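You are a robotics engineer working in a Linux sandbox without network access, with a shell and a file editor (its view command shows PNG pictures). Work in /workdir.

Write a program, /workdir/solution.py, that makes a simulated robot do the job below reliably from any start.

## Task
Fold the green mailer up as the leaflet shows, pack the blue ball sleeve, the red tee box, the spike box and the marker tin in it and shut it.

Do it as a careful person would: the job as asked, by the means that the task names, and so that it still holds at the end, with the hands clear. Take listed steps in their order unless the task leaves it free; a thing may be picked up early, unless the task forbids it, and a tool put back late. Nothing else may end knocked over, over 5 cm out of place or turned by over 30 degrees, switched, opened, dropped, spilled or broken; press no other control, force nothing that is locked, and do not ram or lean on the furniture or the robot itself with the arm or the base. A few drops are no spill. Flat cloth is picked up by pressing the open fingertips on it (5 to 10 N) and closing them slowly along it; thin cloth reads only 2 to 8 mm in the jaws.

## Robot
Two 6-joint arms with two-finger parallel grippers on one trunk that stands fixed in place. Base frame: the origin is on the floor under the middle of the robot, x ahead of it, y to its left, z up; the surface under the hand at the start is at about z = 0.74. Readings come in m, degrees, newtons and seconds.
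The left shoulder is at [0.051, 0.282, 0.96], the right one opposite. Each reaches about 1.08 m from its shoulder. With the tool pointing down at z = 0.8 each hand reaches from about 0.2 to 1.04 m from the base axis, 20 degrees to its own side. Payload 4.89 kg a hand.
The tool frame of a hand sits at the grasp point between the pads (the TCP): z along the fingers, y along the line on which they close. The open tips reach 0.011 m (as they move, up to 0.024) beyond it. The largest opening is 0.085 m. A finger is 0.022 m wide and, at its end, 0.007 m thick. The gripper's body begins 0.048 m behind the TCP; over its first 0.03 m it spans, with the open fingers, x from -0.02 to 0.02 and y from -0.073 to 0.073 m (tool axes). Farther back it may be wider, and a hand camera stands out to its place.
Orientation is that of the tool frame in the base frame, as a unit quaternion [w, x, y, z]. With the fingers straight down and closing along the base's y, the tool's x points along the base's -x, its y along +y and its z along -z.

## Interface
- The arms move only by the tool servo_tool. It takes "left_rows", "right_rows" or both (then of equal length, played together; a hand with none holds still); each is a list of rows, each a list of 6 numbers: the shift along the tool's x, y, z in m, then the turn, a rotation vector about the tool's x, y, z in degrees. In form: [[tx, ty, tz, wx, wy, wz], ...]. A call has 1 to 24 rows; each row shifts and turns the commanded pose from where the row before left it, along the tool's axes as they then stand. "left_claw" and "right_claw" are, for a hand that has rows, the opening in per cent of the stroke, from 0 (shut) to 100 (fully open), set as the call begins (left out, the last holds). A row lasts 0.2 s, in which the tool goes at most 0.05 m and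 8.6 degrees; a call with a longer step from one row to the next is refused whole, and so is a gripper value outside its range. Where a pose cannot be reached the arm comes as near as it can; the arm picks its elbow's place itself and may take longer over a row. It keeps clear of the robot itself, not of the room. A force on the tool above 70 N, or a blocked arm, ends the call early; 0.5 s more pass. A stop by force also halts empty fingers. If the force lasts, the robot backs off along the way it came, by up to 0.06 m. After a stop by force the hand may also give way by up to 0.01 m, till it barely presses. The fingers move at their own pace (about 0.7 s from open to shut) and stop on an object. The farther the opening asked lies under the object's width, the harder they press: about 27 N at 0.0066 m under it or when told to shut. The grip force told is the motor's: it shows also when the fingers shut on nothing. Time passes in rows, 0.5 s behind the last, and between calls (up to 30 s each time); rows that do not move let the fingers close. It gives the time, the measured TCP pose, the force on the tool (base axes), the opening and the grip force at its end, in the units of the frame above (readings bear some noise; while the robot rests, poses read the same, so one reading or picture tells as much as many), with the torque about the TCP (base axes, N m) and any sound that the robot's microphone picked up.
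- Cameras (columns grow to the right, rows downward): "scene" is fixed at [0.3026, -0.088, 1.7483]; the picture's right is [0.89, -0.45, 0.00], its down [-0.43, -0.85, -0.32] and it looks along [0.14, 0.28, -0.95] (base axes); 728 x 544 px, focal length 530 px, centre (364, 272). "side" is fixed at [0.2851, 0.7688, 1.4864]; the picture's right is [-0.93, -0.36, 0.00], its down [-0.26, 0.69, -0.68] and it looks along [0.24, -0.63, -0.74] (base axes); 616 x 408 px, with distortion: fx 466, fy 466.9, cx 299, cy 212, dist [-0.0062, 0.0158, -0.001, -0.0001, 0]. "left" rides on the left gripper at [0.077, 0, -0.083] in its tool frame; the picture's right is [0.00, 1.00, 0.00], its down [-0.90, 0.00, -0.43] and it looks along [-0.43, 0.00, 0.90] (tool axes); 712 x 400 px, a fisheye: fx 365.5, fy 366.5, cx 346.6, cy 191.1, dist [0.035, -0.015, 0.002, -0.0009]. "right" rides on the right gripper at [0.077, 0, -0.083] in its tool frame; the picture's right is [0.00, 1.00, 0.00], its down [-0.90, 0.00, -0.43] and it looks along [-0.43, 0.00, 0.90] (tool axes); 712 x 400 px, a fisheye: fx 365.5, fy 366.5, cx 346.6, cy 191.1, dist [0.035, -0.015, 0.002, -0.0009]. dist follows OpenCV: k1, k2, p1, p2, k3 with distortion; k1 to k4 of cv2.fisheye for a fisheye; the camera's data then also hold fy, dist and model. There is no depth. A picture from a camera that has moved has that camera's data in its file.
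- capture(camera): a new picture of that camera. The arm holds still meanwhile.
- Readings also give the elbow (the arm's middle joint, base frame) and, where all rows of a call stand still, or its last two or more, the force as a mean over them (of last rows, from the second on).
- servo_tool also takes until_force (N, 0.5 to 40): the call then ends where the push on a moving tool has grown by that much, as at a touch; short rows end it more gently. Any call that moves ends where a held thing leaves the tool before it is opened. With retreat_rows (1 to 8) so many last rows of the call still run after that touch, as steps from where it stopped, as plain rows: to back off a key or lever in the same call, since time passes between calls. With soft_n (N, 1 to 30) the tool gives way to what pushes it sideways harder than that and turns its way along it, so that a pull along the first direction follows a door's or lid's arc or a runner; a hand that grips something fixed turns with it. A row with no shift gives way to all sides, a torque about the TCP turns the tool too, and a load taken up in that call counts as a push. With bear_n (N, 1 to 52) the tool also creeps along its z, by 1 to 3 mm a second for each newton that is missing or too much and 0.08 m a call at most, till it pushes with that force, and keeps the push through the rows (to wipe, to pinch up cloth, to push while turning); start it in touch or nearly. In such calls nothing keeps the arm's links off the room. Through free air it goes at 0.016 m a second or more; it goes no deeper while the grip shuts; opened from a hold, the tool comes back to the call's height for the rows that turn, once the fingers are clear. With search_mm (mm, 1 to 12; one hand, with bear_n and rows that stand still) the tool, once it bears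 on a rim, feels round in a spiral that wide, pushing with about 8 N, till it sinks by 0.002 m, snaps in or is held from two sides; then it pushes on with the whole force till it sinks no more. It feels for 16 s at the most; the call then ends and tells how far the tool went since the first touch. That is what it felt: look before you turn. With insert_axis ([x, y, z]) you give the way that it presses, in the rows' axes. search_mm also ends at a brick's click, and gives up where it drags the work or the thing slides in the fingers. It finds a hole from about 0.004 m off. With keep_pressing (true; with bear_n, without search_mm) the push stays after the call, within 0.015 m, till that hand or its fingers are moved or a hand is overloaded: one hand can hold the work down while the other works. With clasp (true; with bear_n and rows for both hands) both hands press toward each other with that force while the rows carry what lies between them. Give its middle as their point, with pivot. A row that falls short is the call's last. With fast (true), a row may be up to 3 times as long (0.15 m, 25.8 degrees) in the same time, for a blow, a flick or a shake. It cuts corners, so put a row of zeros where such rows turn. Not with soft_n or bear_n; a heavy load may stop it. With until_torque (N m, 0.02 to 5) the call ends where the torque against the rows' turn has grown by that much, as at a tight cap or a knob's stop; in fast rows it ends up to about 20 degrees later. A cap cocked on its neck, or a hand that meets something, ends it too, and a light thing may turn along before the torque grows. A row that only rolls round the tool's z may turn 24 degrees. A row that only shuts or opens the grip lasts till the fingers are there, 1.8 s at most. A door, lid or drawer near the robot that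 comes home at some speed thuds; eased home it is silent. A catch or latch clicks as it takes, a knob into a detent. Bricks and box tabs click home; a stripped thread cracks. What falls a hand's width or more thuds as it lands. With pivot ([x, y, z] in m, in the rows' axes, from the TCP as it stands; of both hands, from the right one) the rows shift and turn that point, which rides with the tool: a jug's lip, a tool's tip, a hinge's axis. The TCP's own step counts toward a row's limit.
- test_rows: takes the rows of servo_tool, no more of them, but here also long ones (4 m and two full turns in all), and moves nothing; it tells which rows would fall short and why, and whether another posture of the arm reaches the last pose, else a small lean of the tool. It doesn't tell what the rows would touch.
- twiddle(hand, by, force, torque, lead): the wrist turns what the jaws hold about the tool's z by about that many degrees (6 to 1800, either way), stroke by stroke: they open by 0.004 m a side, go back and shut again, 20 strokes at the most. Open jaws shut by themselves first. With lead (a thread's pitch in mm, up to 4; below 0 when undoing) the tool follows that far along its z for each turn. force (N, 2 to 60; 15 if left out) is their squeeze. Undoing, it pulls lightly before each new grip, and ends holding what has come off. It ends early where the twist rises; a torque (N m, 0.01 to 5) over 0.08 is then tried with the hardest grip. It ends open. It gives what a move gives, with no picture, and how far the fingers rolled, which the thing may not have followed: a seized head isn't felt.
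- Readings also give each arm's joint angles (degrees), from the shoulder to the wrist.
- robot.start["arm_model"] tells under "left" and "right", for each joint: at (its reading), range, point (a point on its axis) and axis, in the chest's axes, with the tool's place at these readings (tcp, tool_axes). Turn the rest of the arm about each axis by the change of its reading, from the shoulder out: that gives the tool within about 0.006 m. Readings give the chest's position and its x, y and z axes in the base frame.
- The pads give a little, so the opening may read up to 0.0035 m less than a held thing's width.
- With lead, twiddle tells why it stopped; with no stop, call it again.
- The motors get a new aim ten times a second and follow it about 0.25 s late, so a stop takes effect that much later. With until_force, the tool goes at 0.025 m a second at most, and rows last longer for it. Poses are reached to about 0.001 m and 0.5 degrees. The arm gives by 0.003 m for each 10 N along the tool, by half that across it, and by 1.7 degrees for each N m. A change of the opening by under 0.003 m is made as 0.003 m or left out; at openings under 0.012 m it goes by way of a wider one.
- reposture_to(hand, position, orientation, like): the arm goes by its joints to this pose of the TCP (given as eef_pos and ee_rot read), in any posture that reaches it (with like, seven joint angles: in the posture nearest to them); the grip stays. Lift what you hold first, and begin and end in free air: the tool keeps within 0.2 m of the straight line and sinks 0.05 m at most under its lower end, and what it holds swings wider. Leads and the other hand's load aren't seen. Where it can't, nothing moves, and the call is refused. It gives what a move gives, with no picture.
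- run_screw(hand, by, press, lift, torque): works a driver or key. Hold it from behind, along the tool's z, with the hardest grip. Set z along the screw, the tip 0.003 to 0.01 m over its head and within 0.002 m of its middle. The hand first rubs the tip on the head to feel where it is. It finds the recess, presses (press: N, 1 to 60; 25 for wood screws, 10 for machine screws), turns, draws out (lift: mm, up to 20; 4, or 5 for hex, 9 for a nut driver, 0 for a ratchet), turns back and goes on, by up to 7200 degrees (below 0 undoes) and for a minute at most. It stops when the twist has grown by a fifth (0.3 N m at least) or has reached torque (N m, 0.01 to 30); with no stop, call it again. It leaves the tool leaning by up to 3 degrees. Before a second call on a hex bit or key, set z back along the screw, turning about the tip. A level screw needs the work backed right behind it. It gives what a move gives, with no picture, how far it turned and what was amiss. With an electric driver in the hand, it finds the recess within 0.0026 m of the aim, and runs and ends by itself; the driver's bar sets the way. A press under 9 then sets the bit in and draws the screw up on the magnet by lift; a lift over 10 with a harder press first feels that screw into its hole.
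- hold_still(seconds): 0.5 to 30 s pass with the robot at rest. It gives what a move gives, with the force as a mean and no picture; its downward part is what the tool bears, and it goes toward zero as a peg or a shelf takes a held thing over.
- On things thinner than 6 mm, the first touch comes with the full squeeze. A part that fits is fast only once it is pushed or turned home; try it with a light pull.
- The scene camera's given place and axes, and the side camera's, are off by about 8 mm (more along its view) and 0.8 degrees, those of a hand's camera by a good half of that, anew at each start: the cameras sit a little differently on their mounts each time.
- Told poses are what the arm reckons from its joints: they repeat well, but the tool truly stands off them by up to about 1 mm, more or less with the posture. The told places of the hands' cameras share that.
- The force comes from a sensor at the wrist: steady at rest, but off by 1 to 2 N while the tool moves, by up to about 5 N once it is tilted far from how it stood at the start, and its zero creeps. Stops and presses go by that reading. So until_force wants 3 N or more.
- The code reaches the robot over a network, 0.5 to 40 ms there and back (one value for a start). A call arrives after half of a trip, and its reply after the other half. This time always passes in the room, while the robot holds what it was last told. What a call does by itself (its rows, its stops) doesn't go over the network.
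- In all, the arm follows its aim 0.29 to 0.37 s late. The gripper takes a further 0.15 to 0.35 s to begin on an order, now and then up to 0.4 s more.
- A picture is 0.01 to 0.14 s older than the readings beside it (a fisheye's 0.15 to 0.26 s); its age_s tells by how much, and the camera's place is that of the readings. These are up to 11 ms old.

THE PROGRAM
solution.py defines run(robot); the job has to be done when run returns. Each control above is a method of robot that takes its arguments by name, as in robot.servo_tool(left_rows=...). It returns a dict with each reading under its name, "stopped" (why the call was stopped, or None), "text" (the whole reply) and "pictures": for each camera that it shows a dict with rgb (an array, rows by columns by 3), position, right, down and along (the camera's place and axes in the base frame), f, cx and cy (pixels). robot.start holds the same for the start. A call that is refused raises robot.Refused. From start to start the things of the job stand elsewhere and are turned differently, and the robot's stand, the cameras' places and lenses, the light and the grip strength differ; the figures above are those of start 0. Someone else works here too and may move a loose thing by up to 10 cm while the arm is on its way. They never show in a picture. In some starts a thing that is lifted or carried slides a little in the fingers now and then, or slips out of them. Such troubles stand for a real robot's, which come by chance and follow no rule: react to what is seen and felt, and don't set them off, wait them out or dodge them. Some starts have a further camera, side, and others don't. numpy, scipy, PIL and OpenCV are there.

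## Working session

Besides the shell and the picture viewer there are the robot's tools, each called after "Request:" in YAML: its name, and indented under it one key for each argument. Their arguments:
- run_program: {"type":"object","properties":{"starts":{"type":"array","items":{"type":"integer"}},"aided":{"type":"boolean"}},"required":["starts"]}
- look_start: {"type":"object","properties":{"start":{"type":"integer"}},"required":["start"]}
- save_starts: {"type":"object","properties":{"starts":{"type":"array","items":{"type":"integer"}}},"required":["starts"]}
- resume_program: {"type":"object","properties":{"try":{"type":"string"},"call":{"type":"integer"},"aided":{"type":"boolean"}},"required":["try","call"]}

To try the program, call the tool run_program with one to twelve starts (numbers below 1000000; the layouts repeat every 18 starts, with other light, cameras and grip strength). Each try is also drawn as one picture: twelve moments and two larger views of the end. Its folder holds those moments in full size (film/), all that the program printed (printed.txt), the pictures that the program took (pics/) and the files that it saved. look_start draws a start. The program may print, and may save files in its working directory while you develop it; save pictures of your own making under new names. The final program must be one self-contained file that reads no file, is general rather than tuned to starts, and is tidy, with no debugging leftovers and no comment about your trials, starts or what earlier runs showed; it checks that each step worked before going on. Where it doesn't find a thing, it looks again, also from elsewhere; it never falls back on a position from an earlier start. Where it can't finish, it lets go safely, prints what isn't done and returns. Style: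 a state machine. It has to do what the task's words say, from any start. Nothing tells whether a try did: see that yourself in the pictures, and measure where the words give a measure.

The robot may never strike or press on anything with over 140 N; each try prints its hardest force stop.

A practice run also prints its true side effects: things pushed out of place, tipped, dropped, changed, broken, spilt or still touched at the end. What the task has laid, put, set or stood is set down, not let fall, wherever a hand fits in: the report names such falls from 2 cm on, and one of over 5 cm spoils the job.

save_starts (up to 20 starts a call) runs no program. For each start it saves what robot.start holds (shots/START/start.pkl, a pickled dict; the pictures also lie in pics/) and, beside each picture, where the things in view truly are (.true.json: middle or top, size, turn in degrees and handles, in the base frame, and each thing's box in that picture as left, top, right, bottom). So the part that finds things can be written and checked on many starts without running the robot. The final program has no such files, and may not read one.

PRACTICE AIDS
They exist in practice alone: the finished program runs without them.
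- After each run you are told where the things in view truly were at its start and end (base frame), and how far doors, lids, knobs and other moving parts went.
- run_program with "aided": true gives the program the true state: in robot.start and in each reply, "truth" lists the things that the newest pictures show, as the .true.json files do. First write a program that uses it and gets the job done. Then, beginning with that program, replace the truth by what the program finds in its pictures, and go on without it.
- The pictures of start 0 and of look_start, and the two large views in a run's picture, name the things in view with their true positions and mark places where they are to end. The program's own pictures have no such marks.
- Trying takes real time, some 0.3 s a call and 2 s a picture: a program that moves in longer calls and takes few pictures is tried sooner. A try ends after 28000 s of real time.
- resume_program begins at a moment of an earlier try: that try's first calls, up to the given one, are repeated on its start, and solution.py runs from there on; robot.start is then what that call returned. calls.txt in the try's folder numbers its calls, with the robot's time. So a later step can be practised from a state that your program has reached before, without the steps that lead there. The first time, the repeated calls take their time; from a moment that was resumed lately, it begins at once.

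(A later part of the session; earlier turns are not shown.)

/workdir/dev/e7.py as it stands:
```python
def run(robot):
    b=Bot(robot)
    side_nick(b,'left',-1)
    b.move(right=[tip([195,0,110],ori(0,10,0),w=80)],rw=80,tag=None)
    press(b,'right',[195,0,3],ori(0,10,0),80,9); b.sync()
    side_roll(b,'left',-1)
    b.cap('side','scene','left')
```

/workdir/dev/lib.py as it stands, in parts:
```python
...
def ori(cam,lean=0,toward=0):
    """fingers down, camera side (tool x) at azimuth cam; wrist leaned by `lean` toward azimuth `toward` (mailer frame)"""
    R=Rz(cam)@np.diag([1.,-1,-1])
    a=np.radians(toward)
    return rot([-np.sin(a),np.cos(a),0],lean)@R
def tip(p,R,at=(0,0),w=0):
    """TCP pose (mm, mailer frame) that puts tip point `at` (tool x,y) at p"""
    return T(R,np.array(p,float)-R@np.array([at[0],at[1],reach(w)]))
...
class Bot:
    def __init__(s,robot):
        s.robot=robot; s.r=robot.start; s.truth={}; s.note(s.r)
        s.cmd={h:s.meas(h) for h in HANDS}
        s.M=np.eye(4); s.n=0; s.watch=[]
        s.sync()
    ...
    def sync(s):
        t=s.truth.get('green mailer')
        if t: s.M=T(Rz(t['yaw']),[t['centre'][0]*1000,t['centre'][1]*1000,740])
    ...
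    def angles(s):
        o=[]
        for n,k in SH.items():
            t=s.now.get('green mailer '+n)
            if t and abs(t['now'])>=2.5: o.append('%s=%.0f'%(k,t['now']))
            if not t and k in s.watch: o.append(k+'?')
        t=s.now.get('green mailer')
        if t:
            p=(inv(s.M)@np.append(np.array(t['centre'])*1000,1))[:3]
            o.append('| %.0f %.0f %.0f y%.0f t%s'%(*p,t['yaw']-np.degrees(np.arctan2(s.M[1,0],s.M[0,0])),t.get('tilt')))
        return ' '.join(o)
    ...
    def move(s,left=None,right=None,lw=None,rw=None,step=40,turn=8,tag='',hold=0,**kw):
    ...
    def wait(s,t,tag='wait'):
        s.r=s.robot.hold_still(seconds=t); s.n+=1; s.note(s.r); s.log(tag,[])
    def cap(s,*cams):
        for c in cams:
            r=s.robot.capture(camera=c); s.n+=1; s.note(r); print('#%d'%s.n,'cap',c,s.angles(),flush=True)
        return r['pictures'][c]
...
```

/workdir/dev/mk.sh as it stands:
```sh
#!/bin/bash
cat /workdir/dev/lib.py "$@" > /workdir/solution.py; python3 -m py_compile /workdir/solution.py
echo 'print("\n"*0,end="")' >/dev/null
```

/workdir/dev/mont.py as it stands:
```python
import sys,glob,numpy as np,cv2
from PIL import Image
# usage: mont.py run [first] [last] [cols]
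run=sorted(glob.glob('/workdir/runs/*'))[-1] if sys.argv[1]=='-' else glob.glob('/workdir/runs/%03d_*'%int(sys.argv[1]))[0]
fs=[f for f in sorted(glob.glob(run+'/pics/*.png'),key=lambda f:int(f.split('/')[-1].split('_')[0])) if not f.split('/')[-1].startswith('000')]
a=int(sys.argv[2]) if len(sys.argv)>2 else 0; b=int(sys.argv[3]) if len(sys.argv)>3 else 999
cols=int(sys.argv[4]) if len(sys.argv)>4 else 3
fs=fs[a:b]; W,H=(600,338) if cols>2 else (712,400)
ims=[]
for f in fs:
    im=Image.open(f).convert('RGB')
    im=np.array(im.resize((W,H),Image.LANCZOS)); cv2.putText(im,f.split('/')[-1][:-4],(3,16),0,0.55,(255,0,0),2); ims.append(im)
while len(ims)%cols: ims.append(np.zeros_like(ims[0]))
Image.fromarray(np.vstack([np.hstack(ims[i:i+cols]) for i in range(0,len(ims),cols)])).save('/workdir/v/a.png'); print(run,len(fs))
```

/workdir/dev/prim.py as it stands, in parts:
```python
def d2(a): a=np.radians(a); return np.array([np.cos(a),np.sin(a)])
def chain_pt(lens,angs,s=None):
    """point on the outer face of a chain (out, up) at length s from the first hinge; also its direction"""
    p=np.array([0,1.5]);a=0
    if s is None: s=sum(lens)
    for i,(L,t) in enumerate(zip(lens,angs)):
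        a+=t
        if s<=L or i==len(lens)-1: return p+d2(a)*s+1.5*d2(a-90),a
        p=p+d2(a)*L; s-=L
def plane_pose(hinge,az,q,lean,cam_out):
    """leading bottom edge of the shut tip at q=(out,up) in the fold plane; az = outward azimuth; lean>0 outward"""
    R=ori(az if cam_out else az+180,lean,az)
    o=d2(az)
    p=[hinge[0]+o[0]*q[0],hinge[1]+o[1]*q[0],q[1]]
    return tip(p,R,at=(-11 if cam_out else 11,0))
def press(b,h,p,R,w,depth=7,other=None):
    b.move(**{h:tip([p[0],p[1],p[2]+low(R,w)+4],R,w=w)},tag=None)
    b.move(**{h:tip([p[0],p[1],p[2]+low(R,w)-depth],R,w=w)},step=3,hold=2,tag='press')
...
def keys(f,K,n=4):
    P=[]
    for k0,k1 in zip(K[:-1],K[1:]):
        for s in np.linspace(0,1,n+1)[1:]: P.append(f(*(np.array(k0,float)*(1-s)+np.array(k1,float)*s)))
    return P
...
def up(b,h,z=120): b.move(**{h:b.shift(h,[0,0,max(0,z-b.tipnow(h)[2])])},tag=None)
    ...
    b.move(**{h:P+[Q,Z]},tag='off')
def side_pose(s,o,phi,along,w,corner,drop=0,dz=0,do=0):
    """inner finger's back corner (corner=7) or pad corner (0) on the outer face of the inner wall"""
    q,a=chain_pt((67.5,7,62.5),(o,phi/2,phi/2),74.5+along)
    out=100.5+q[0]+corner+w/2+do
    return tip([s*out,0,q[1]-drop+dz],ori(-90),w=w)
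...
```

Request:
run_program:
  starts: [4]
  aided: true

```text
start 4: the program ran to its end; ended at 203 s after 68 calls; force stops 0; side effects: prize box left inner is still touched; picture: runs/015_start4/film.png
truly, at the start (base frame, m): green mailer middle [0.429, 0.252, 0.741], turned -90.0 degrees; blue ball sleeve middle [0.549, -0.045, 0.772], turned -19.0 degrees; green mailer inside top [0.433, 0.252, 0.743], turned -90.0 degrees; red tee box middle [0.524, -0.119, 0.76], turned -19.0 degrees; spike box middle [0.457, -0.178, 0.762], turned -19.0 degrees; marker tin middle [0.543, -0.207, 0.759], turned -19.0 degrees; prize goods board middle [0.524, -0.119, 0.744], turned -19.0 degrees; green mailer back wall middle [0.519, 0.252, 0.741], turned to -0.0 degrees (shut 90.0, open 0.0); green mailer right back ear middle [0.518, 0.13, 0.741], turned to 0.0 degrees (shut 90.0, open 0.0); green mailer lid middle [0.608, 0.253, 0.741], turned to -0.0 degrees (shut 90.0, open 0.0); green mailer right lid wing middle [0.608, 0.138, 0.741], turned to 0.0 degrees (shut 90.0, open 0.0); green mailer right outer wall middle [0.43, 0.118, 0.741], turned to -0.0 degrees (shut 90.0, open 0.0); green mailer right wall top middle [0.43, 0.081, 0.741], turned to 0.0 degrees (shut 90.0, open 0.0); green mailer left back ear middle [0.517, 0.375, 0.741], turned to 0.0 degrees (shut 90.0, open 0.0); green mailer tuck flap middle [0.692, 0.253, 0.741], turned to -0.0 degrees (shut 90.0, open 0.0); green mailer right inner wall middle [0.43, 0.044, 0.741], turned to 0.0 degrees (shut 90.0, open 0.0)
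truly, at the end (base frame, m): green mailer middle [0.432, 0.252, 0.742], turned -89.0 degrees; blue ball sleeve middle [0.549, -0.045, 0.772], turned -19.0 degrees; green mailer inside top [0.436, 0.252, 0.743], turned -89.0 degrees; red tee box middle [0.524, -0.119, 0.76], turned -19.0 degrees; spike box middle [0.457, -0.178, 0.762], turned -19.0 degrees; marker tin middle [0.543, -0.207, 0.759], turned -19.0 degrees; green mailer left inner wall middle [0.428, 0.46, 0.741], turned to 0.5 degrees (shut 90.0, open 0.0); green mailer left wall top middle [0.429, 0.424, 0.741], turned to -0.5 degrees (shut 90.0, open 0.0); green mailer left outer wall middle [0.43, 0.387, 0.741], turned to -0.0 degrees (shut 90.0, open 0.0); green mailer left front ear middle [0.39, 0.349, 0.779], turned to 91.1 degrees (shut 90.0, open 0.0); green mailer left back ear middle [0.473, 0.351, 0.78], turned to 89.4 degrees (shut 90.0, open 0.0); green mailer right front ear middle [0.393, 0.155, 0.779], turned to 90.9 degrees (shut 90.0, open 0.0); green mailer right lid wing middle [0.527, 0.14, 0.858], turned to 0.1 degrees (shut 90.0, open 0.0); green mailer right back ear middle [0.476, 0.155, 0.78], turned to 88.5 degrees (shut 90.0, open 0.0); green mailer right wall top middle [0.435, 0.081, 0.742], turned to -0.5 degrees (shut 90.0, open 0.0); green mailer right outer wall middle [0.434, 0.118, 0.742], turned to 0.0 degrees (shut 90.0, open 0.0)
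truly, parts that move: green mailer back wall turns from 90 (shut) to 0 (open) degrees: -0 at the start, -0 to 79.7 on the way, 72.3 at the end; green mailer right back ear turns from 90 (shut) to 0 (open) degrees: 0 at the start, -5.2 to 149.2 on the way, 88.5 at the end; green mailer lid turns from 90 (shut) to 0 (open) degrees: -0 at the start, -0 to 12.2 on the way, 1.3 at the end; green mailer right lid wing turns from 90 (shut) to 0 (open) degrees: 0 at the start, 0 to 0.2 on the way, 0.1 at the end; green mailer right outer wall turns from 90 (shut) to 0 (open) degrees: -0 at the start, -0 to 0.8 on the way, 0 at the end; green mailer right wall top turns from 90 (shut) to 0 (open) degrees: 0 at the start, -0.6 to 0 on the way, -0.5 at the end; green mailer left back ear turns from 90 (shut) to 0 (open) degrees: 0 at the start, -1 to 150.5 on the way, 89.4 at the end; green mailer tuck flap turns from 90 (shut) to 0 (open) degrees: -0 at the start, -50.4 to 88.9 on the way, -0.4 at the end
2] F[0.5 8.5 5.4] w0 tuck=54 | -0 0 2 y0 t0
#29 free t66 L [-21.1 311.7  56.6] F[ 1.2 -0.5 -0.1] w0 tuck=23 | -0 0 2 y0 t0
#30 go t70 L [ 39.1 261.2  80. ] F[0.2 0.6 0.2] w70 R [195.1   1.4 119.2] F[-0.2  0.5 -0.3] w80 tuck=23 | -0 0 2 y0 t0
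#32 press t74 R [195.1   1.8   4.4] F[ 4.8 -0.6 21.6] w82 tuck=23 | -0 0 2 y0 t0
#33 down t75 L [ 39.  259.6  10.1] F[0.  0.1 0.5] w70 tuck=23 | -0 0 2 y0 t0
#34 raise t78 L [ 38.6 205.1  38.2] F[0.2 3.2 2.2] w71 tuck=82 | -0 -1 2 y0 t0
#35 pinch t80 L [ 39.  232.2  33.5] F[ 0.3 -2.   3.1] w3 tuck=89 | -0 -1 2 y0 t0
#36 a t83 L [ 39.3 129.9 192.6] F[-0.6  2.  -0.5] w3 lid=10 tuck=25 | -0 -2 2 y0 t0
#37 b t85 L [ 39.3  -2.2 201.4] F[-1.3  0.1  4.7] w3 lid=8 tuck=-19 | -0 -2 2 y0 t0
#38 c t88 L [ 39.4 -93.1 135.2] F[-1.8 -0.3  4.6] w3 F=82 lid=12 tuck=-50 eBR=-3 | -0 -1 2 y0 t0
#39 wait t100 F=82 lid=11 tuck=-50 eBR=-5 | -0 -1 2 y0 t0
#40 d t104 L [ 39.4  78.8 209.7] F[-1.7  0.4  5.3] w3 | -0 -1 2 y0 t0
#41 open t107 L [ 39.4  78.2 212.8] F[ 1.  -0.4  0.5] w50 | -0 -1 2 y0 t0
#42 up t108 L [ 39.5  79.3 271.3] F[ 0.1 -0.5 -0.1] w50 B=80 | -0 -1 2 y0 t0
#43 cap side B=80 | -0 -1 2 y0 t0
#46 ear t118 L [-65.6  34.   28.5] F[ 1.5 -1.2 -0.3] w0 B=71 eBL=150 | -0 -1 1 y0 t0
#47 wait t128 B=71 eBL=150 | -0 -1 2 y0 t0
#48 off t132 L [-149.    21.9  120.1] F[ 0.9  1.2 -0.9] w0 eBL=90 | -0 -1 2 y0 t0
#50 ear t138 L [-66.1 -31.5  28.5] F[-0.1  1.6 -0.7] w0 F=75 eBL=89 eFL=153 | 0 1 2 y0 t0
#51 wait t149 F=75 eBL=89 eFL=153 | 0 1 2 y0 t0
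#52 off t152 L [-151.3  -21.7  119.7] F[ 1.4  0.2 -0.5] w0 eBL=89 eFL=91 | 0 1 2 y0 t0
#56 press t160 L [-196.     1.     4.5] F[ 6.1 -0.9 24.1] w83 eBL=89 eFL=91 | 0 1 2 y0 t0
#59 ear t169 R [65.8 33.2 29. ] F[ 1.7  0.7 -1.6] w0 B=73 eBL=89 eBR=149 eFL=91 | -0 0 2 y0 t0
#60 wait t179 B=72 eBL=89 eBR=149 eFL=91 | -0 0 2 y0 t0
#61 off t183 R [148.6  20.7 120.4] F[ 0.4  0.5 -2.4] w0 eBL=89 eBR=88 eFL=91 | -0 0 2 y0 t0
#63 ear t189 R [ 66.3 -31.3  29.3] F[ 1.3  0.4 -1.1] w0 F=75 eBL=89 eBR=88 eFL=91 eFR=153 | 0 1 2 y0 t0
#64 wait t200 F=75 eBL=89 eBR=88 eFL=91 eFR=153 | 0 1 2 y0 t0
#65 off t203 R [151.3 -21.6 120. ] F[ 0.4  0.4 -1.5] w0 eBL=89 eBR=88 eFL=91 eFR=91 | 0 1 2 y0 t0
#66 cap side eBL=89 eBR=88 eFL=91 eFR=91 | 0 1 2 y0 t0
#67 cap scene eBL=89 eBR=88 eFL=91 eFR=91 | 0 1 2 y0 t0
#68 cap right eBL=89 eBR=88 eFL=91 eFR=91 | 0 1 2 y0 t0
  drift left [1.5 1.2 7.3] 0.41 [ -32.    15.4    0.   144.2  154.5   81.6 -121.2]
  drift right [-0.1 -0.7  0.1] 0.27 [ 36.7  21.4   0.  111.4 144.8  74.1  -4. ]
```

```bash
cd /workdir/dev; ./mk.sh model.py prim.py e7.py
```

```text
(no output)
```

Request:
resume_program:
  try: "015_start4"
  call: 68
  aided: true

```text
start 4: the program ran to its end; ended at 256 s after 35 calls; force stops 0; side effects: prize box right inner is still touched; picture: runs/016_start4/film.png
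truly, at the start (base frame, m): green mailer middle [0.429, 0.252, 0.741], turned -90.0 degrees; blue ball sleeve middle [0.549, -0.045, 0.772], turned -19.0 degrees; green mailer inside top [0.433, 0.252, 0.743], turned -90.0 degrees; red tee box middle [0.524, -0.119, 0.76], turned -19.0 degrees; spike box middle [0.457, -0.178, 0.762], turned -19.0 degrees; marker tin middle [0.543, -0.207, 0.759], turned -19.0 degrees; prize goods board middle [0.524, -0.119, 0.744], turned -19.0 degrees; green mailer back wall middle [0.519, 0.252, 0.741], turned to -0.0 degrees (shut 90.0, open 0.0); green mailer right back ear middle [0.518, 0.13, 0.741], turned to 0.0 degrees (shut 90.0, open 0.0); green mailer lid middle [0.608, 0.253, 0.741], turned to -0.0 degrees (shut 90.0, open 0.0); green mailer right lid wing middle [0.608, 0.138, 0.741], turned to 0.0 degrees (shut 90.0, open 0.0); green mailer right outer wall middle [0.43, 0.118, 0.741], turned to -0.0 degrees (shut 90.0, open 0.0); green mailer right wall top middle [0.43, 0.081, 0.741], turned to 0.0 degrees (shut 90.0, open 0.0); green mailer left back ear middle [0.517, 0.375, 0.741], turned to 0.0 degrees (shut 90.0, open 0.0); green mailer tuck flap middle [0.692, 0.253, 0.741], turned to -0.0 degrees (shut 90.0, open 0.0); green mailer right inner wall middle [0.43, 0.044, 0.741], turned to 0.0 degrees (shut 90.0, open 0.0)
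truly, at the end (base frame, m): green mailer middle [0.433, 0.249, 0.742], turned -89.0 degrees; blue ball sleeve middle [0.549, -0.046, 0.772], turned -19.0 degrees; green mailer inside top [0.437, 0.249, 0.743], turned -89.0 degrees; red tee box middle [0.524, -0.12, 0.76], turned -19.0 degrees; spike box middle [0.457, -0.178, 0.762], turned -19.0 degrees; marker tin middle [0.543, -0.207, 0.759], turned -19.0 degrees; green mailer right inner wall middle [0.437, 0.041, 0.741], turned to 0.4 degrees (shut 90.0, open 0.0); green mailer right wall top middle [0.436, 0.077, 0.741], turned to -0.4 degrees (shut 90.0, open 0.0); green mailer right outer wall middle [0.435, 0.114, 0.741], turned to -0.0 degrees (shut 90.0, open 0.0); green mailer left front ear middle [0.391, 0.345, 0.779], turned to 90.8 degrees (shut 90.0, open 0.0); green mailer left back ear middle [0.474, 0.347, 0.78], turned to 89.3 degrees (shut 90.0, open 0.0); green mailer left lid wing middle [0.524, 0.365, 0.858], turned to 0.1 degrees (shut 90.0, open 0.0); green mailer right front ear middle [0.394, 0.151, 0.779], turned to 90.7 degrees (shut 90.0, open 0.0); green mailer right back ear middle [0.477, 0.151, 0.78], turned to 88.4 degrees (shut 90.0, open 0.0); green mailer left outer wall middle [0.431, 0.383, 0.742], turned to 0.0 degrees (shut 90.0, open 0.0); green mailer lid middle [0.526, 0.25, 0.858], turned to 0.7 degrees (shut 90.0, open 0.0)
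truly, parts that move: green mailer back wall turns from 90 (shut) to 0 (open) degrees: -0 at the start, -0 to 79.7 on the way, 72.3 at the end; green mailer right back ear turns from 90 (shut) to 0 (open) degrees: 0 at the start, -5.2 to 149.2 on the way, 88.4 at the end; green mailer lid turns from 90 (shut) to 0 (open) degrees: -0 at the start, -0 to 12.2 on the way, 0.7 at the end; green mailer right lid wing turns from 90 (shut) to 0 (open) degrees: 0 at the start, 0 to 0.2 on the way, 0.1 at the end; green mailer right outer wall turns from 90 (shut) to 0 (open) degrees: -0 at the start, -0 to 0.8 on the way, -0 at the end; green mailer right wall top turns from 90 (shut) to 0 (open) degrees: 0 at the start, -0.6 to 0 on the way, -0.4 at the end; green mailer left back ear turns from 90 (shut) to 0 (open) degrees: 0 at the start, -1 to 150.5 on the way, 89.3 at the end; green mailer tuck flap turns from 90 (shut) to 0 (open) degrees: -0 at the start, -50.4 to 88.9 on the way, -0.4 at the end
the measured one
#3 press t208 R [ 0.3 -7.9  2.7] F[ 3.4 -2.1 12.3] w0 B=72 F=75 eBL=89 eBR=88 eFL=91 eFR=91 | 0 0 1 y0 t0
#6 edge t213 L [-247.6    0.3    3.9] F[-8.6 -0.5  4.3] w0 B=72 F=75 eBL=89 eBR=88 eFL=91 eFR=91 | 3 1 1 y0 t0
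#7 lift t215 L [-242.5    0.4   28.1] F[-10.1  -2.2   3.7] w0 B=72 F=75 eBL=89 eBR=88 eFL=91 eFR=91 tL=10 iL=11 | 3 1 1 y0 t0
#8 free t216 L [-255.3   -0.3   29.2] F[ 1.  -0.2  0.9] w0 B=72 F=75 eBL=89 eBR=88 eFL=91 eFR=91 | 3 1 1 y0 t0
#10 edge t219 L [-247.4    0.     1.8] F[-4.9 -0.3  3.3] w0 B=72 F=75 eBL=89 eBR=88 eFL=91 eFR=91 | 3 1 1 y0 t0
#11 lift t222 L [-222.7    0.2   53.1] F[-6.4  0.   6.6] w0 B=72 F=75 eBL=89 eBR=88 eFL=91 eFR=91 tL=11 iL=42 | 3 1 1 y0 t0
#12 free t223 L [-256.4   -0.3   59.2] F[ 0.5 -0.5  0.9] w0 B=72 F=75 eBL=89 eBR=88 eFL=91 eFR=91 iL=16 | 3 1 1 y0 t0
#16 press t232 R [195.6   1.    4.7] F[ 5.  -1.4 18.5] w83 eBL=89 eBR=88 eFR=91 iL=16 | 3 1 2 y0 t0
#17 at t235 L [-271.3    0.4   10.2] F[ 0.4 -0.   0.7] w50 eBL=89 eBR=88 eFR=91 iL=12 | 0 0 2 y0 t0
#18 s1 t238 L [-189.8   -0.4   95. ] F[0.3 0.2 0.4] w50 eBL=89 eBR=88 eFR=91 iL=16 | 0 0 2 y0 t0
#19 s2 t240 L [-84.2  -0.5  94.5] F[ 0.7 -0.2  0.2] w50 eBL=89 eBR=88 eFL=91 eFR=91 | 0 0 2 y0 t0
#20 cap side eBL=89 eBR=88 eFL=91 eFR=91 | 0 0 2 y0 t0
#21 s3 t242 L [-77.   -0.1  75.9] F[0.8 0.4 0.9] w50 F=75 eBL=89 eBR=88 eFL=91 eFR=91 | 0 0 2 y0 t0
#22 s4 t243 L [-78.9  -0.7  46.2] F[1.1 1.  0.1] w50 B=72 F=75 eBL=89 eBR=88 eFL=91 eFR=91 | 0 0 2 y0 t0
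#23 cap side B=72 F=75 eBL=89 eBR=88 eFL=91 eFR=91 | 0 0 2 y0 t0
#24 sq42 t245 L [-83.1   0.1  31.2] F[ 1.4 -1.1 -0.1] w42 F=75 eBL=89 eBR=88 eFL=91 eFR=91 | 0 0 2 y0 t0
#25 sq34 t246 L [-87.5  -0.4  26.5] F[ 1.1  0.4 -0.7] w34 F=75 eBL=89 eBR=88 eFL=91 eFR=91 | 0 0 2 y0 t0
#26 sq26 t248 L [-91.5   0.   23.1] F[ 1.   0.1 -0.3] w26 F=75 eBL=89 eBR=88 eFL=91 eFR=91 | 0 0 2 y0 t0
#27 sq19 t250 L [-94.9   0.2  22.2] F[1.3 0.5 0.1] w19 F=75 eBL=89 eBR=88 eFL=91 eFR=91 | 0 0 2 y0 t0
#28 sq13 t251 L [-98.    0.3  21.4] F[0.8 0.4 0.2] w13 eBL=89 eBR=88 eFL=91 eFR=91 iL=16 | 0 0 2 y0 t0
#29 shut t252 L [-96.9  -0.5  21.5] F[1.  0.1 0. ] w5 eBL=89 eBR=88 eFL=91 eFR=91 iL=16 | 0 0 2 y0 t0
#30 cap side eBL=89 eBR=88 eFL=91 eFR=91 iL=16 | 0 0 2 y0 t0
#31 open t254 L [-96.9  -0.7  21.6] F[ 1.2 -0.4  0. ] w30 eBL=89 eBR=88 eFL=91 eFR=91 iL=16 | 0 0 2 y0 t0
#33 cap side eBL=89 eBR=88 eFL=91 eFR=91 | 0 0 2 y0 t0
#34 cap scene eBL=89 eBR=88 eFL=91 eFR=91 | 0 0 2 y0 t0
#35 cap left eBL=89 eBR=88 eFL=91 eFR=91 | 0 0 2 y0 t0
```

```bash
cd /workdir; head -8 $(ls -d runs/* | tail -1)/printed.txt; python3 dev/mont.py - 0 9 3
```

```text
#1 go t204 L [-194.2   -2.    73.5] F[ 1.2  0.5 -0.8] w0 R [150.6 -22.4 119.9] F[ 0.3  0.4 -0.9] w0 eBL=89 eBR=88 eFL=91 eFR=91 | 0 0 1 y0 t0 stopped in row 3 (left hand): the held thing left the tool; the commanded pose is now the measured one
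#3 press t208 R [ 0.3 -7.9  2.7] F[ 3.4 -2.1 12.3] w0 B=72 F=75 eBL=89 eBR=88 eFL=91 eFR=91 | 0 0 1 y0 t0
#6 edge t213 L [-247.6    0.3    3.9] F[-8.6 -0.5  4.3] w0 B=72 F=75 eBL=89 eBR=88 eFL=91 eFR=91 | 3 1 1 y0 t0
#7 lift t215 L [-242.5    0.4   28.1] F[-10.1  -2.2   3.7] w0 B=72 F=75 eBL=89 eBR=88 eFL=91 eFR=91 tL=10 iL=11 | 3 1 1 y0 t0
#8 free t216 L [-255.3   -0.3   29.2] F[ 1.  -0.2  0.9] w0 B=72 F=75 eBL=89 eBR=88 eFL=91 eFR=91 | 3 1 1 y0 t0
#10 edge t219 L [-247.4    0.     1.8] F[-4.9 -0.3  3.3] w0 B=72 F=75 eBL=89 eBR=88 eFL=91 eFR=91 | 3 1 1 y0 t0
#11 lift t222 L [-222.7    0.2   53.1] F[-6.4  0.   6.6] w0 B=72 F=75 eBL=89 eBR=88 eFL=91 eFR=91 tL=11 iL=42 | 3 1 1 y0 t0
#12 free t223 L [-256.4   -0.3   59.2] F[ 0.5 -0.5  0.9] w0 B=72 F=75 eBL=89 eBR=88 eFL=91 eFR=91 iL=16 | 3 1 1 y0 t0
/workdir/runs/016_start4 7
```

View /workdir/v/a.png

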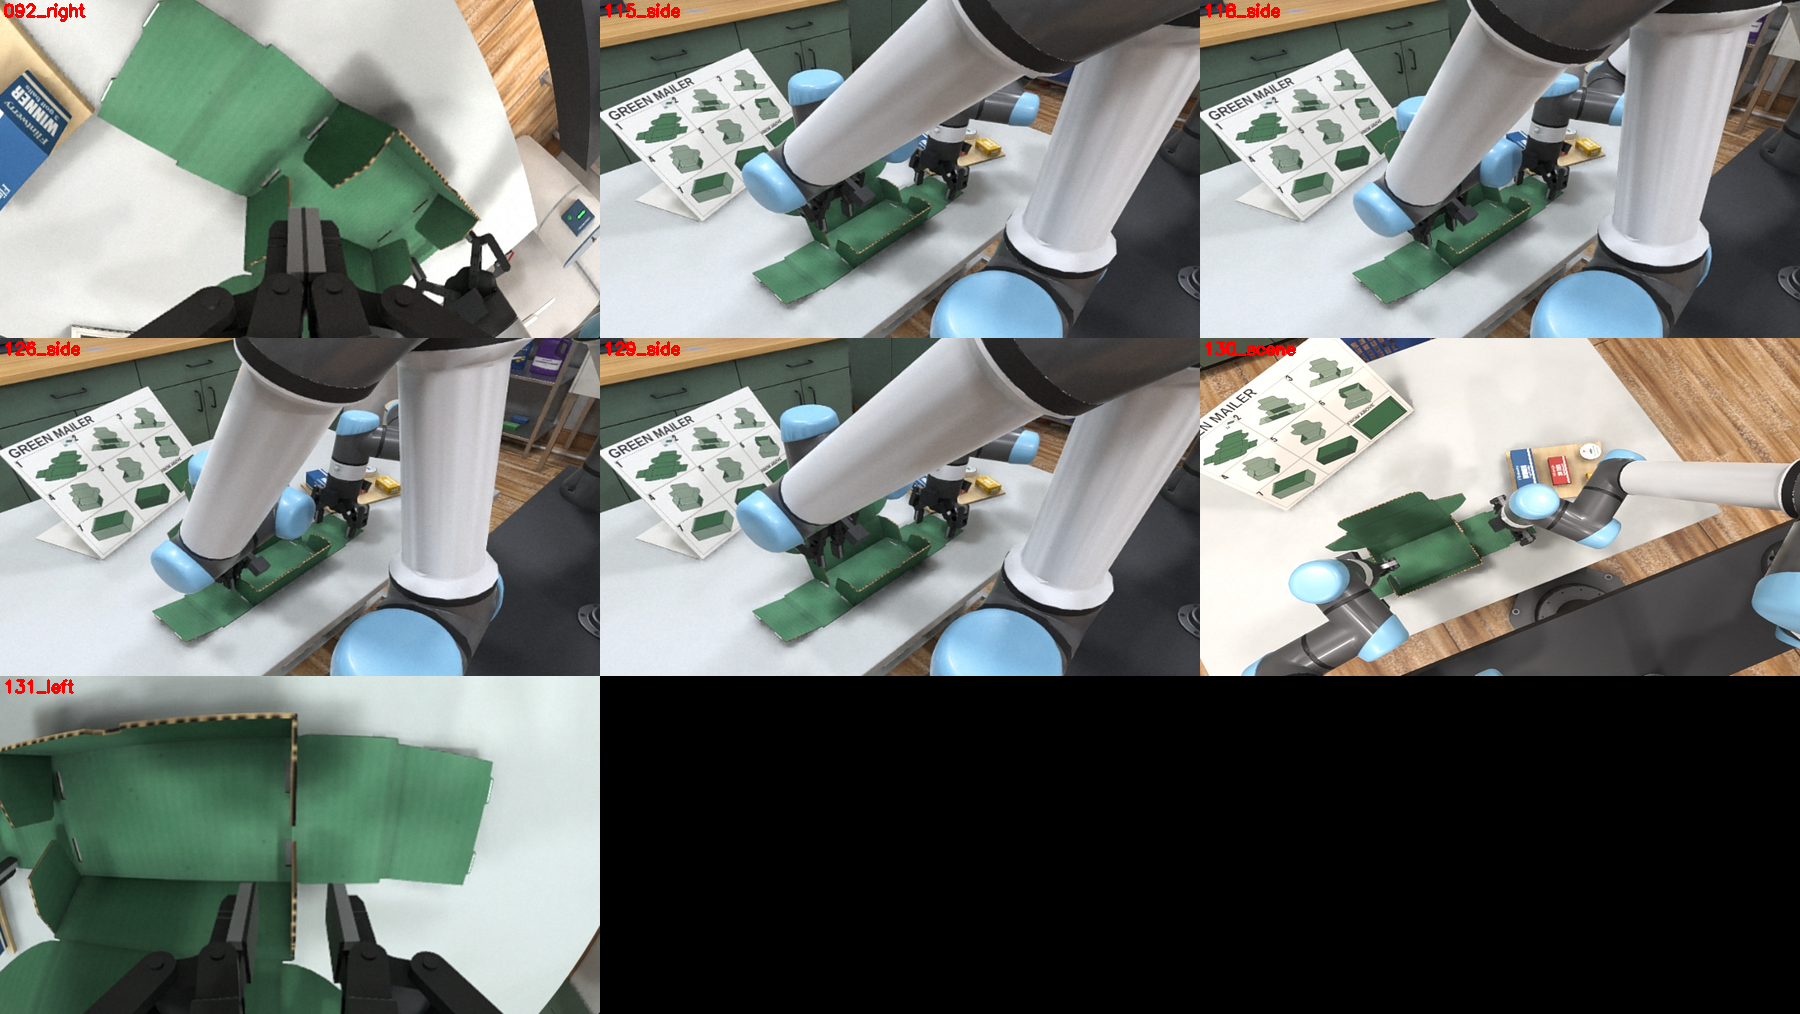

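```bash
cd /workdir/dev; head -14 ../runs/015_start4/printed.txt | cut -c1-150; python3 - <<'EOF'
s=open('prim.py').read()
i=s.index("def side_pose")
s=s[:i]+'''def nick1(b,h,hinge,az,L,cam_out,upto=72,lean=-8,over=2.5,more=2.5,dwell=5):
    P=lambda q:plane_pose(hinge,az,np.array(q,float),lean,cam_out)
    b.move(**{h:[P([L+7,40]),P([L+7,4])]},tag=None)
    b.move(**{h:[P([L+6,1.5]),P([L+5,-0.3]),P([L+1,-0.3]),P([L-over,-0.3]),P([L-over,-0.3])]},step=2,tag='edge')
    f=lambda a:P(np.array([0,1.5])+(L-over-more*a/upto)*d2(a)+1.8*d2(a-90))
    b.move(**{h:keys(f,[(0,),(upto,)],18)},tag='lift')
    if dwell: b.wait(dwell)
    q=np.array([0,1.5])+(L+8)*d2(upto-6)
    b.move(**{h:[P(q),P([L+10,q[1]])]},tag='free')
def side_pose(s,o,phi,along,w,corner,drop=0,dz=0,do=0):
    """inner finger's back corner (corner=7) or pad corner (0) on the outer face of the inner wall"""
    q,a=chain_pt((67.5,7,65.5),(o,phi/2,phi/2),74.5+along)
    out=100.5+q[0]+corner+w/2+do
    return tip([s*out,0,q[1]-drop+dz],ori(-90),w=w)
def side_nick(b,h,s):
    g='left' if h=='right' else 'right'
    az=0 if s>0 else 180
    up(b,g,110);up(b,h,110)
    b.move(**{g:[tip([-s*150,-20,110],ori(-90)),tip([0,-8,110],ori(-90))],g[0]+'w':0,
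       h:[plane_pose((s*175,0),az,[72,110],-8,True)],h[0]+'w':0},tag='go')
    press(b,g,[0,-8,3],ori(-90),0,8); b.sync()
    nick1(b,h,(s*175,0),az,65.5,True)
    up(b,g,110)
def side_roll(b,h,s,w=50):
    S=lambda *a,**k:side_pose(s,*a,**k)
    A=S(0,16,65.5,w,7,drop=12,do=6); Z=A.copy(); Z[2,3]+=70
    b.move(**{h:[Z,A],h[0]+'w':w},tag='at')
    f=lambda o,phi,drop:S(o,phi,65.5,w,7,drop=drop,do=-1.5)
    b.move(**{h:keys(f,[(0,18,13),(0,35,17),(10,48,18),(35,55,18)],4)},hold=1,tag='s1')
    f=lambda o,phi,al:S(o,phi,al,w,7)
    b.move(**{h:keys(f,[(35,55,47.5),(70,62,48),(90,68,50)],4)},hold=1,tag='s2')
    b.cap('side')
    b.move(**{h:keys(f,[(90,68,50),(90,90,52)],4)},hold=1,tag='s3')
    f=lambda phi,al:S(90,phi,al,w,0)
    b.move(**{h:keys(f,[(90,45),(125,49)],5)},hold=1,tag='s4')
    b.cap('side')
    for ww in (42,34,26,19,13):
        x=ww-4-7-0; r=48; z=69-np.sqrt(max(r*r-(x-1.5)**2,0))
        b.move(**{h:tip([s*(104.5-ww/2),0,z],ori(-90),w=ww),h[0]+'w':ww},hold=2,step=5,tag='sq%d'%ww)
    b.move(**{h:tip([s*97,0,21],ori(-90),w=10),h[0]+'w':5},hold=4,tag='shut')
    b.cap('side')
    b.move(**{h[0]+'w':30},hold=4,tag='open')
    up(b,h,100)
'''
open('prim.py','w').write(s)
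s=open('lib.py').read()
s=s.replace("if t and abs(t['now'])>=2.5: o.append('%s=%.0f'%(k,t['now']))","if t and abs(t['now']-s.last.get(k,0))>=1.5: o.append('%s=%.0f'%(k,t['now'])); s.last[k]=t['now']").replace("s.watch=[]","s.watch=[]; s.last={}")
open('lib.py','w').write(s)
EOF
./mk.sh model.py prim.py e7.py
```

```text
#1 go t4 L [ 9.5 44.8 90.2] F[0.7 1.1 0.8] w0 R [  20.  -138.6   83.2] F[-0.3 -1.1  0.2] w0 | 0 0 1 y-0 t0
#3 press t8 L [19.5 45.6  8.7] F[-1.5 -4.7 35.8] w0 | 0 0 1 y-0 t0
#6 edge t12 R [  28.8 -133.2    3.8] F[ -0.7 -11.3   4.3] w0 | 0 1 1 y-0 t0
#7 lift t13 R [  28.  -122.6   28.7] F[-0.3 -1.2 -0.1] w0 | 0 1 2 y-0 t0
#8 free t14 R [  28.5 -139.5   29.8] F[-0.1 -0.1  0.5] w0 | 0 1 2 y-0 t0
#10 edge t17 R [  28.3 -133.     1.9] F[  0.3 -11.4   3.8] w0 | 0 1 2 y-0 t0
#11 lift t21 R [  28.6 -105.5   55.5] F[  0.4 -10.9   6.5] w0 F=52 | 0 2 1 y1 t0
#12 re t22 R [  28.6 -132.2   12. ] F[-0.1  0.1  0.2] w0 F=22 | 0 2 2 y1 t0
#13 F t26 R [ 27.8 -27.2  36.4] F[-0.7 -4.1  4.4] w0 F=137 eFL=-4 eFR=-4 | 0 3 1 y1 t0
#14 wait t38 F=138 eFL=-5 eFR=-5 | 0 3 1 y1 t0
#15 back t40 R [ 28.5 -86.8  51.7] F[-0.2  1.5 -0.5] w0 F=82 | 0 3 2 y1 t0
#18 go t47 L [-21.  308.6 129.9] F[ 1.  -0.4  0.9] w0 R [ -9.4 161.2 129.5] F[ 0.7  1.2 -1.5] w0 F=82 | -0 0 2 y0 t0
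#20 press t50 R [-10.3 160.8   8.8] F[ 4.6 -1.6 19. ] w0 | -0 0 2 y0 t0
#23 edge t54 L [-21.4 304.9   5.3] F[-0.  11.1  0.2] w0 | -0 0 2 y0 t0
```

Request:
resume_program:
  try: "015_start4"
  call: 68
  aided: true

```text
start 4: the program ran to its end; ended at 258 s after 33 calls; force stops 0; side effects: prize box right inner is still touched; picture: runs/017_start4/film.png
truly, at the start (base frame, m): green mailer middle [0.429, 0.252, 0.741], turned -90.0 degrees; blue ball sleeve middle [0.549, -0.045, 0.772], turned -19.0 degrees; green mailer inside top [0.433, 0.252, 0.743], turned -90.0 degrees; red tee box middle [0.524, -0.119, 0.76], turned -19.0 degrees; spike box middle [0.457, -0.178, 0.762], turned -19.0 degrees; marker tin middle [0.543, -0.207, 0.759], turned -19.0 degrees; prize goods board middle [0.524, -0.119, 0.744], turned -19.0 degrees; green mailer back wall middle [0.519, 0.252, 0.741], turned to -0.0 degrees (shut 90.0, open 0.0); green mailer right back ear middle [0.518, 0.13, 0.741], turned to 0.0 degrees (shut 90.0, open 0.0); green mailer lid middle [0.608, 0.253, 0.741], turned to -0.0 degrees (shut 90.0, open 0.0); green mailer right lid wing middle [0.608, 0.138, 0.741], turned to 0.0 degrees (shut 90.0, open 0.0); green mailer right outer wall middle [0.43, 0.118, 0.741], turned to -0.0 degrees (shut 90.0, open 0.0); green mailer right wall top middle [0.43, 0.081, 0.741], turned to 0.0 degrees (shut 90.0, open 0.0); green mailer left back ear middle [0.517, 0.375, 0.741], turned to 0.0 degrees (shut 90.0, open 0.0); green mailer tuck flap middle [0.692, 0.253, 0.741], turned to -0.0 degrees (shut 90.0, open 0.0); green mailer right inner wall middle [0.43, 0.044, 0.741], turned to 0.0 degrees (shut 90.0, open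 0.0)
truly, at the end (base frame, m): green mailer middle [0.432, 0.253, 0.742], turned -89.0 degrees; blue ball sleeve middle [0.549, -0.045, 0.772], turned -19.0 degrees; green mailer inside top [0.436, 0.253, 0.743], turned -89.0 degrees; red tee box middle [0.524, -0.119, 0.76], turned -19.0 degrees; spike box middle [0.457, -0.178, 0.762], turned -19.0 degrees; marker tin middle [0.543, -0.207, 0.759], turned -19.0 degrees; green mailer right inner wall middle [0.436, 0.045, 0.741], turned to 0.5 degrees (shut 90.0, open 0.0); green mailer right wall top middle [0.435, 0.081, 0.741], turned to -0.5 degrees (shut 90.0, open 0.0); green mailer right outer wall middle [0.435, 0.118, 0.742], turned to -0.0 degrees (shut 90.0, open 0.0); green mailer left front ear middle [0.39, 0.349, 0.779], turned to 90.9 degrees (shut 90.0, open 0.0); green mailer left back ear middle [0.473, 0.351, 0.78], turned to 89.5 degrees (shut 90.0, open 0.0); green mailer left lid wing middle [0.524, 0.368, 0.858], turned to 0.1 degrees (shut 90.0, open 0.0); green mailer right back ear middle [0.477, 0.155, 0.78], turned to 88.3 degrees (shut 90.0, open 0.0); green mailer right front ear middle [0.393, 0.155, 0.779], turned to 90.7 degrees (shut 90.0, open 0.0); green mailer left outer wall middle [0.43, 0.387, 0.742], turned to 0.1 degrees (shut 90.0, open 0.0); green mailer lid middle [0.526, 0.254, 0.858], turned to 0.6 degrees (shut 90.0, open 0.0)
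truly, parts that move: green mailer back wall turns from 90 (shut) to 0 (open) degrees: -0 at the start, -0 to 72.3 on the way, 71.9 at the end; green mailer right back ear turns from 90 (shut) to 0 (open) degrees: 0 at the start, 0 to 88.5 on the way, 88.3 at the end; green mailer lid turns from 90 (shut) to 0 (open) degrees: -0 at the start, -0 to 0.8 on the way, 0.6 at the end; green mailer right lid wing turns from 90 (shut) to 0 (open) degrees: 0 at the start, 0 to 0.1 on the way, 0.1 at the end; green mailer right outer wall turns from 90 (shut) to 0 (open) degrees: -0 at the start, -0 to 6.1 on the way, -0 at the end; green mailer right wall top turns from 90 (shut) to 0 (open) degrees: 0 at the start, -0.5 to 0 on the way, -0.5 at the end; green mailer left back ear turns from 90 (shut) to 0 (open) degrees: 0 at the start, 0 to 90 on the way, 89.5 at the end; green mailer tuck flap turns from 90 (shut) to 0 (open) degrees: -0 at the start, -0.7 to -0 on the way, -0.7 at the end
#3 go t208 L [-257.7   -0.9  111.7] F[ 0.3 -0.3  0.6] w0 R [ -0.4  -8.1 109.2] F[ 0.3  0.7 -0.5] w0 B=72 F=75 eBL=89 eBR=88 eFL=91 eFR=91 | 0 0 1 y0 t0
#5 press t211 R [ 0.3 -8.2  2.8] F[ 4.6 -2.8 16.8] w0 | 0 0 1 y0 t0
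#7 edge t214 L [-251.    -0.4    1.9] F[-6.7 -0.2  0.7] w0 | 0 0 1 y0 t0
#8 lift t219 L [-207.9   -0.1   64. ] F[-5.3 -2.6 10.4] w0 tL=4 iL=68 | 0 0 1 y0 t0
#9 wait t224 | 0 0 1 y0 t0
#10 free t225 L [-261.3   -0.9   70.5] F[ 1.1 -0.   0.5] w0 tL=0 iL=37 | 0 0 1 y0 t0
#14 press t234 R [195.    0.9   4.6] F[-0.1 -1.  18.5] w82 | 0 0 2 y0 t0
#15 at t237 L [-275.7   -0.4    7.2] F[1.1 0.5 0.5] w50 | 0 0 2 y0 t0
#16 s1 t240 L [-190.7   -0.4   94.1] F[-0.6  0.   0.3] w50 oL=13 oR=6 tL=11 iL=78 | 0 0 13 y0 t6
#17 s2 t243 L [-83.1   0.2  94.5] F[ 1. -0.  0.] w50 oL=0 oR=-0 | -1 0 2 y0 t0
#18 cap side | -1 0 2 y0 t0
#19 s3 t244 L [-75.5   0.2  75.4] F[0.3 0.5 1.5] w50 | -1 0 2 y0 t0
#20 s4 t246 L [-78.6  -0.2  44.6] F[ 0.7  0.2 -0.5] w50 | -1 0 2 y0 t0
#21 cap side | -1 0 2 y0 t0
#22 sq42 t248 L [-83.7  -0.3  31.4] F[1.1 0.6 0.1] w42 tL=-1 | -1 0 2 y0 t0
#23 sq34 t249 L [-87.9  -0.   26. ] F[1.3 0.9 0.2] w34 | -1 0 2 y0 t0
#24 sq26 t251 L [-91.5  -0.8  22.9] F[ 0.5 -0.2  1. ] w26 iL=45 | -1 0 2 y0 t0
#25 sq19 t252 L [-94.6  -0.3  21.7] F[ 0.9 -0.4 -0.4] w20 | -1 0 2 y0 t0
#26 sq13 t254 L [-98.    0.2  20.6] F[1.1 0.1 0.7] w13 | -1 0 2 y0 t0
#27 shut t255 L [-96.8  -0.5  20.9] F[ 1.3 -0.   0.4] w5 | -1 0 2 y0 t0
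#28 cap side | -1 0 2 y0 t0
#29 open t257 L [-96.3   0.1  21.8] F[1.3 0.6 0.5] w30 | -1 0 2 y0 t0
#31 cap side | -1 0 2 y0 t0
#32 cap scene | -1 0 2 y0 t0
#33 cap left | -1 0 2 y0 t0
```

```bash
cd /workdir; python3 dev/mont.py - 1 9 3
```

```text
/workdir/runs/017_start4 6
```

View /workdir/v/a.png

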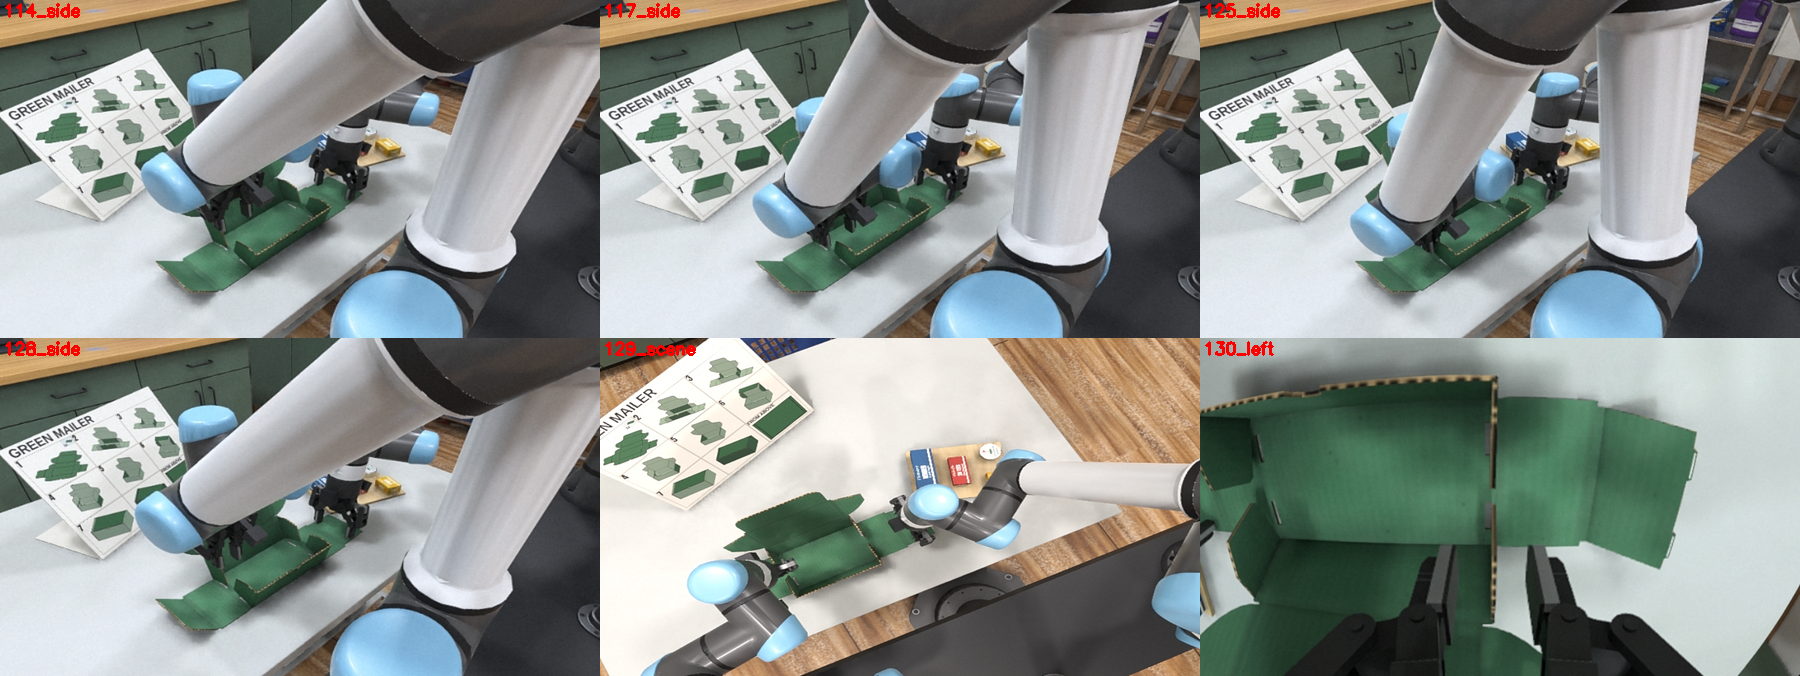

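```bash
cd /workdir/dev; python3 - <<'EOF'
s=open('prim.py').read()
i=s.index("def side_nick")
s=s[:i]+'''def side_nick(b,h,s):
    g='left' if h=='right' else 'right'
    az=0 if s>0 else 180
    up(b,g,110);up(b,h,110)
    R=ori(az+180,6,az+180)
    b.move(**{g:[tip([-s*150,-20,110],ori(-90)),tip([-s*52,0,110],R)],g[0]+'w':0,
       h:[plane_pose((s*175,0),az,[72,110],-8,True)],h[0]+'w':0},tag='go')
    press(b,g,[-s*52,0,3],R,0,8); b.sync()
    nick1(b,h,(s*175,0),az,65.5,True,dwell=0,upto=66)
def side_roll(b,h,s,w=70):
    S=lambda *a,**k:side_pose(s,*a,**k)
    A=S(0,18,65.5,w,7,drop=12,do=6); Z=A.copy(); Z[2,3]+=70
    b.move(**{h:[Z,A],h[0]+'w':w},tag='at')
    f=lambda o,phi,drop:S(o,phi,65.5,w,7,drop=drop,do=-1.0)
    b.move(**{h:keys(f,[(0,20,14),(0,35,22),(3,52,23),(11,64,23),(20,70,23)],3)},hold=1,tag='s1')
    f=lambda o,phi,al:S(o,phi,al,w,7)
    b.move(**{h:keys(f,[(20,70,42.5),(45,82,42)],4)},hold=1,tag='s2')
    b.move(**{h:keys(f,[(45,82,42),(70,94,42),(80,100,42)],3)},hold=1,tag='s3')
    b.cap('side')
    f=lambda o,phi,al:S(o,phi,al,w,0)
    b.move(**{h:keys(f,[(80,100,35),(87,110,37),(90,125,40)],3)},hold=1,tag='s4')
    b.cap('side')
    for ww,ui,z in ((60,62,45),(50,62,43),(42,63,38),(34,71,31),(26,78,26),(19,85,23),(13,91,22)):
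        b.move(**{h:tip([s*(ui+ww/2),0,z],ori(-90),w=ww),h[0]+'w':ww},hold=2,step=5,tag='sq%d'%ww)
    b.move(**{h:tip([s*97,0,21],ori(-90),w=10),h[0]+'w':5},hold=4,tag='shut')
    b.cap('side')
    b.move(**{h[0]+'w':30},hold=4,tag='open')
    up(b,h,100)
'''
open('prim.py','w').write(s)
EOF
cat > e7.py <<'EOF'
def run(robot):
    b=Bot(robot)
    side_nick(b,'left',-1)
    side_roll(b,'left',-1)
    b.cap('side','scene','left')
EOF
./mk.sh model.py prim.py e7.py
```

```text
(no output)
```

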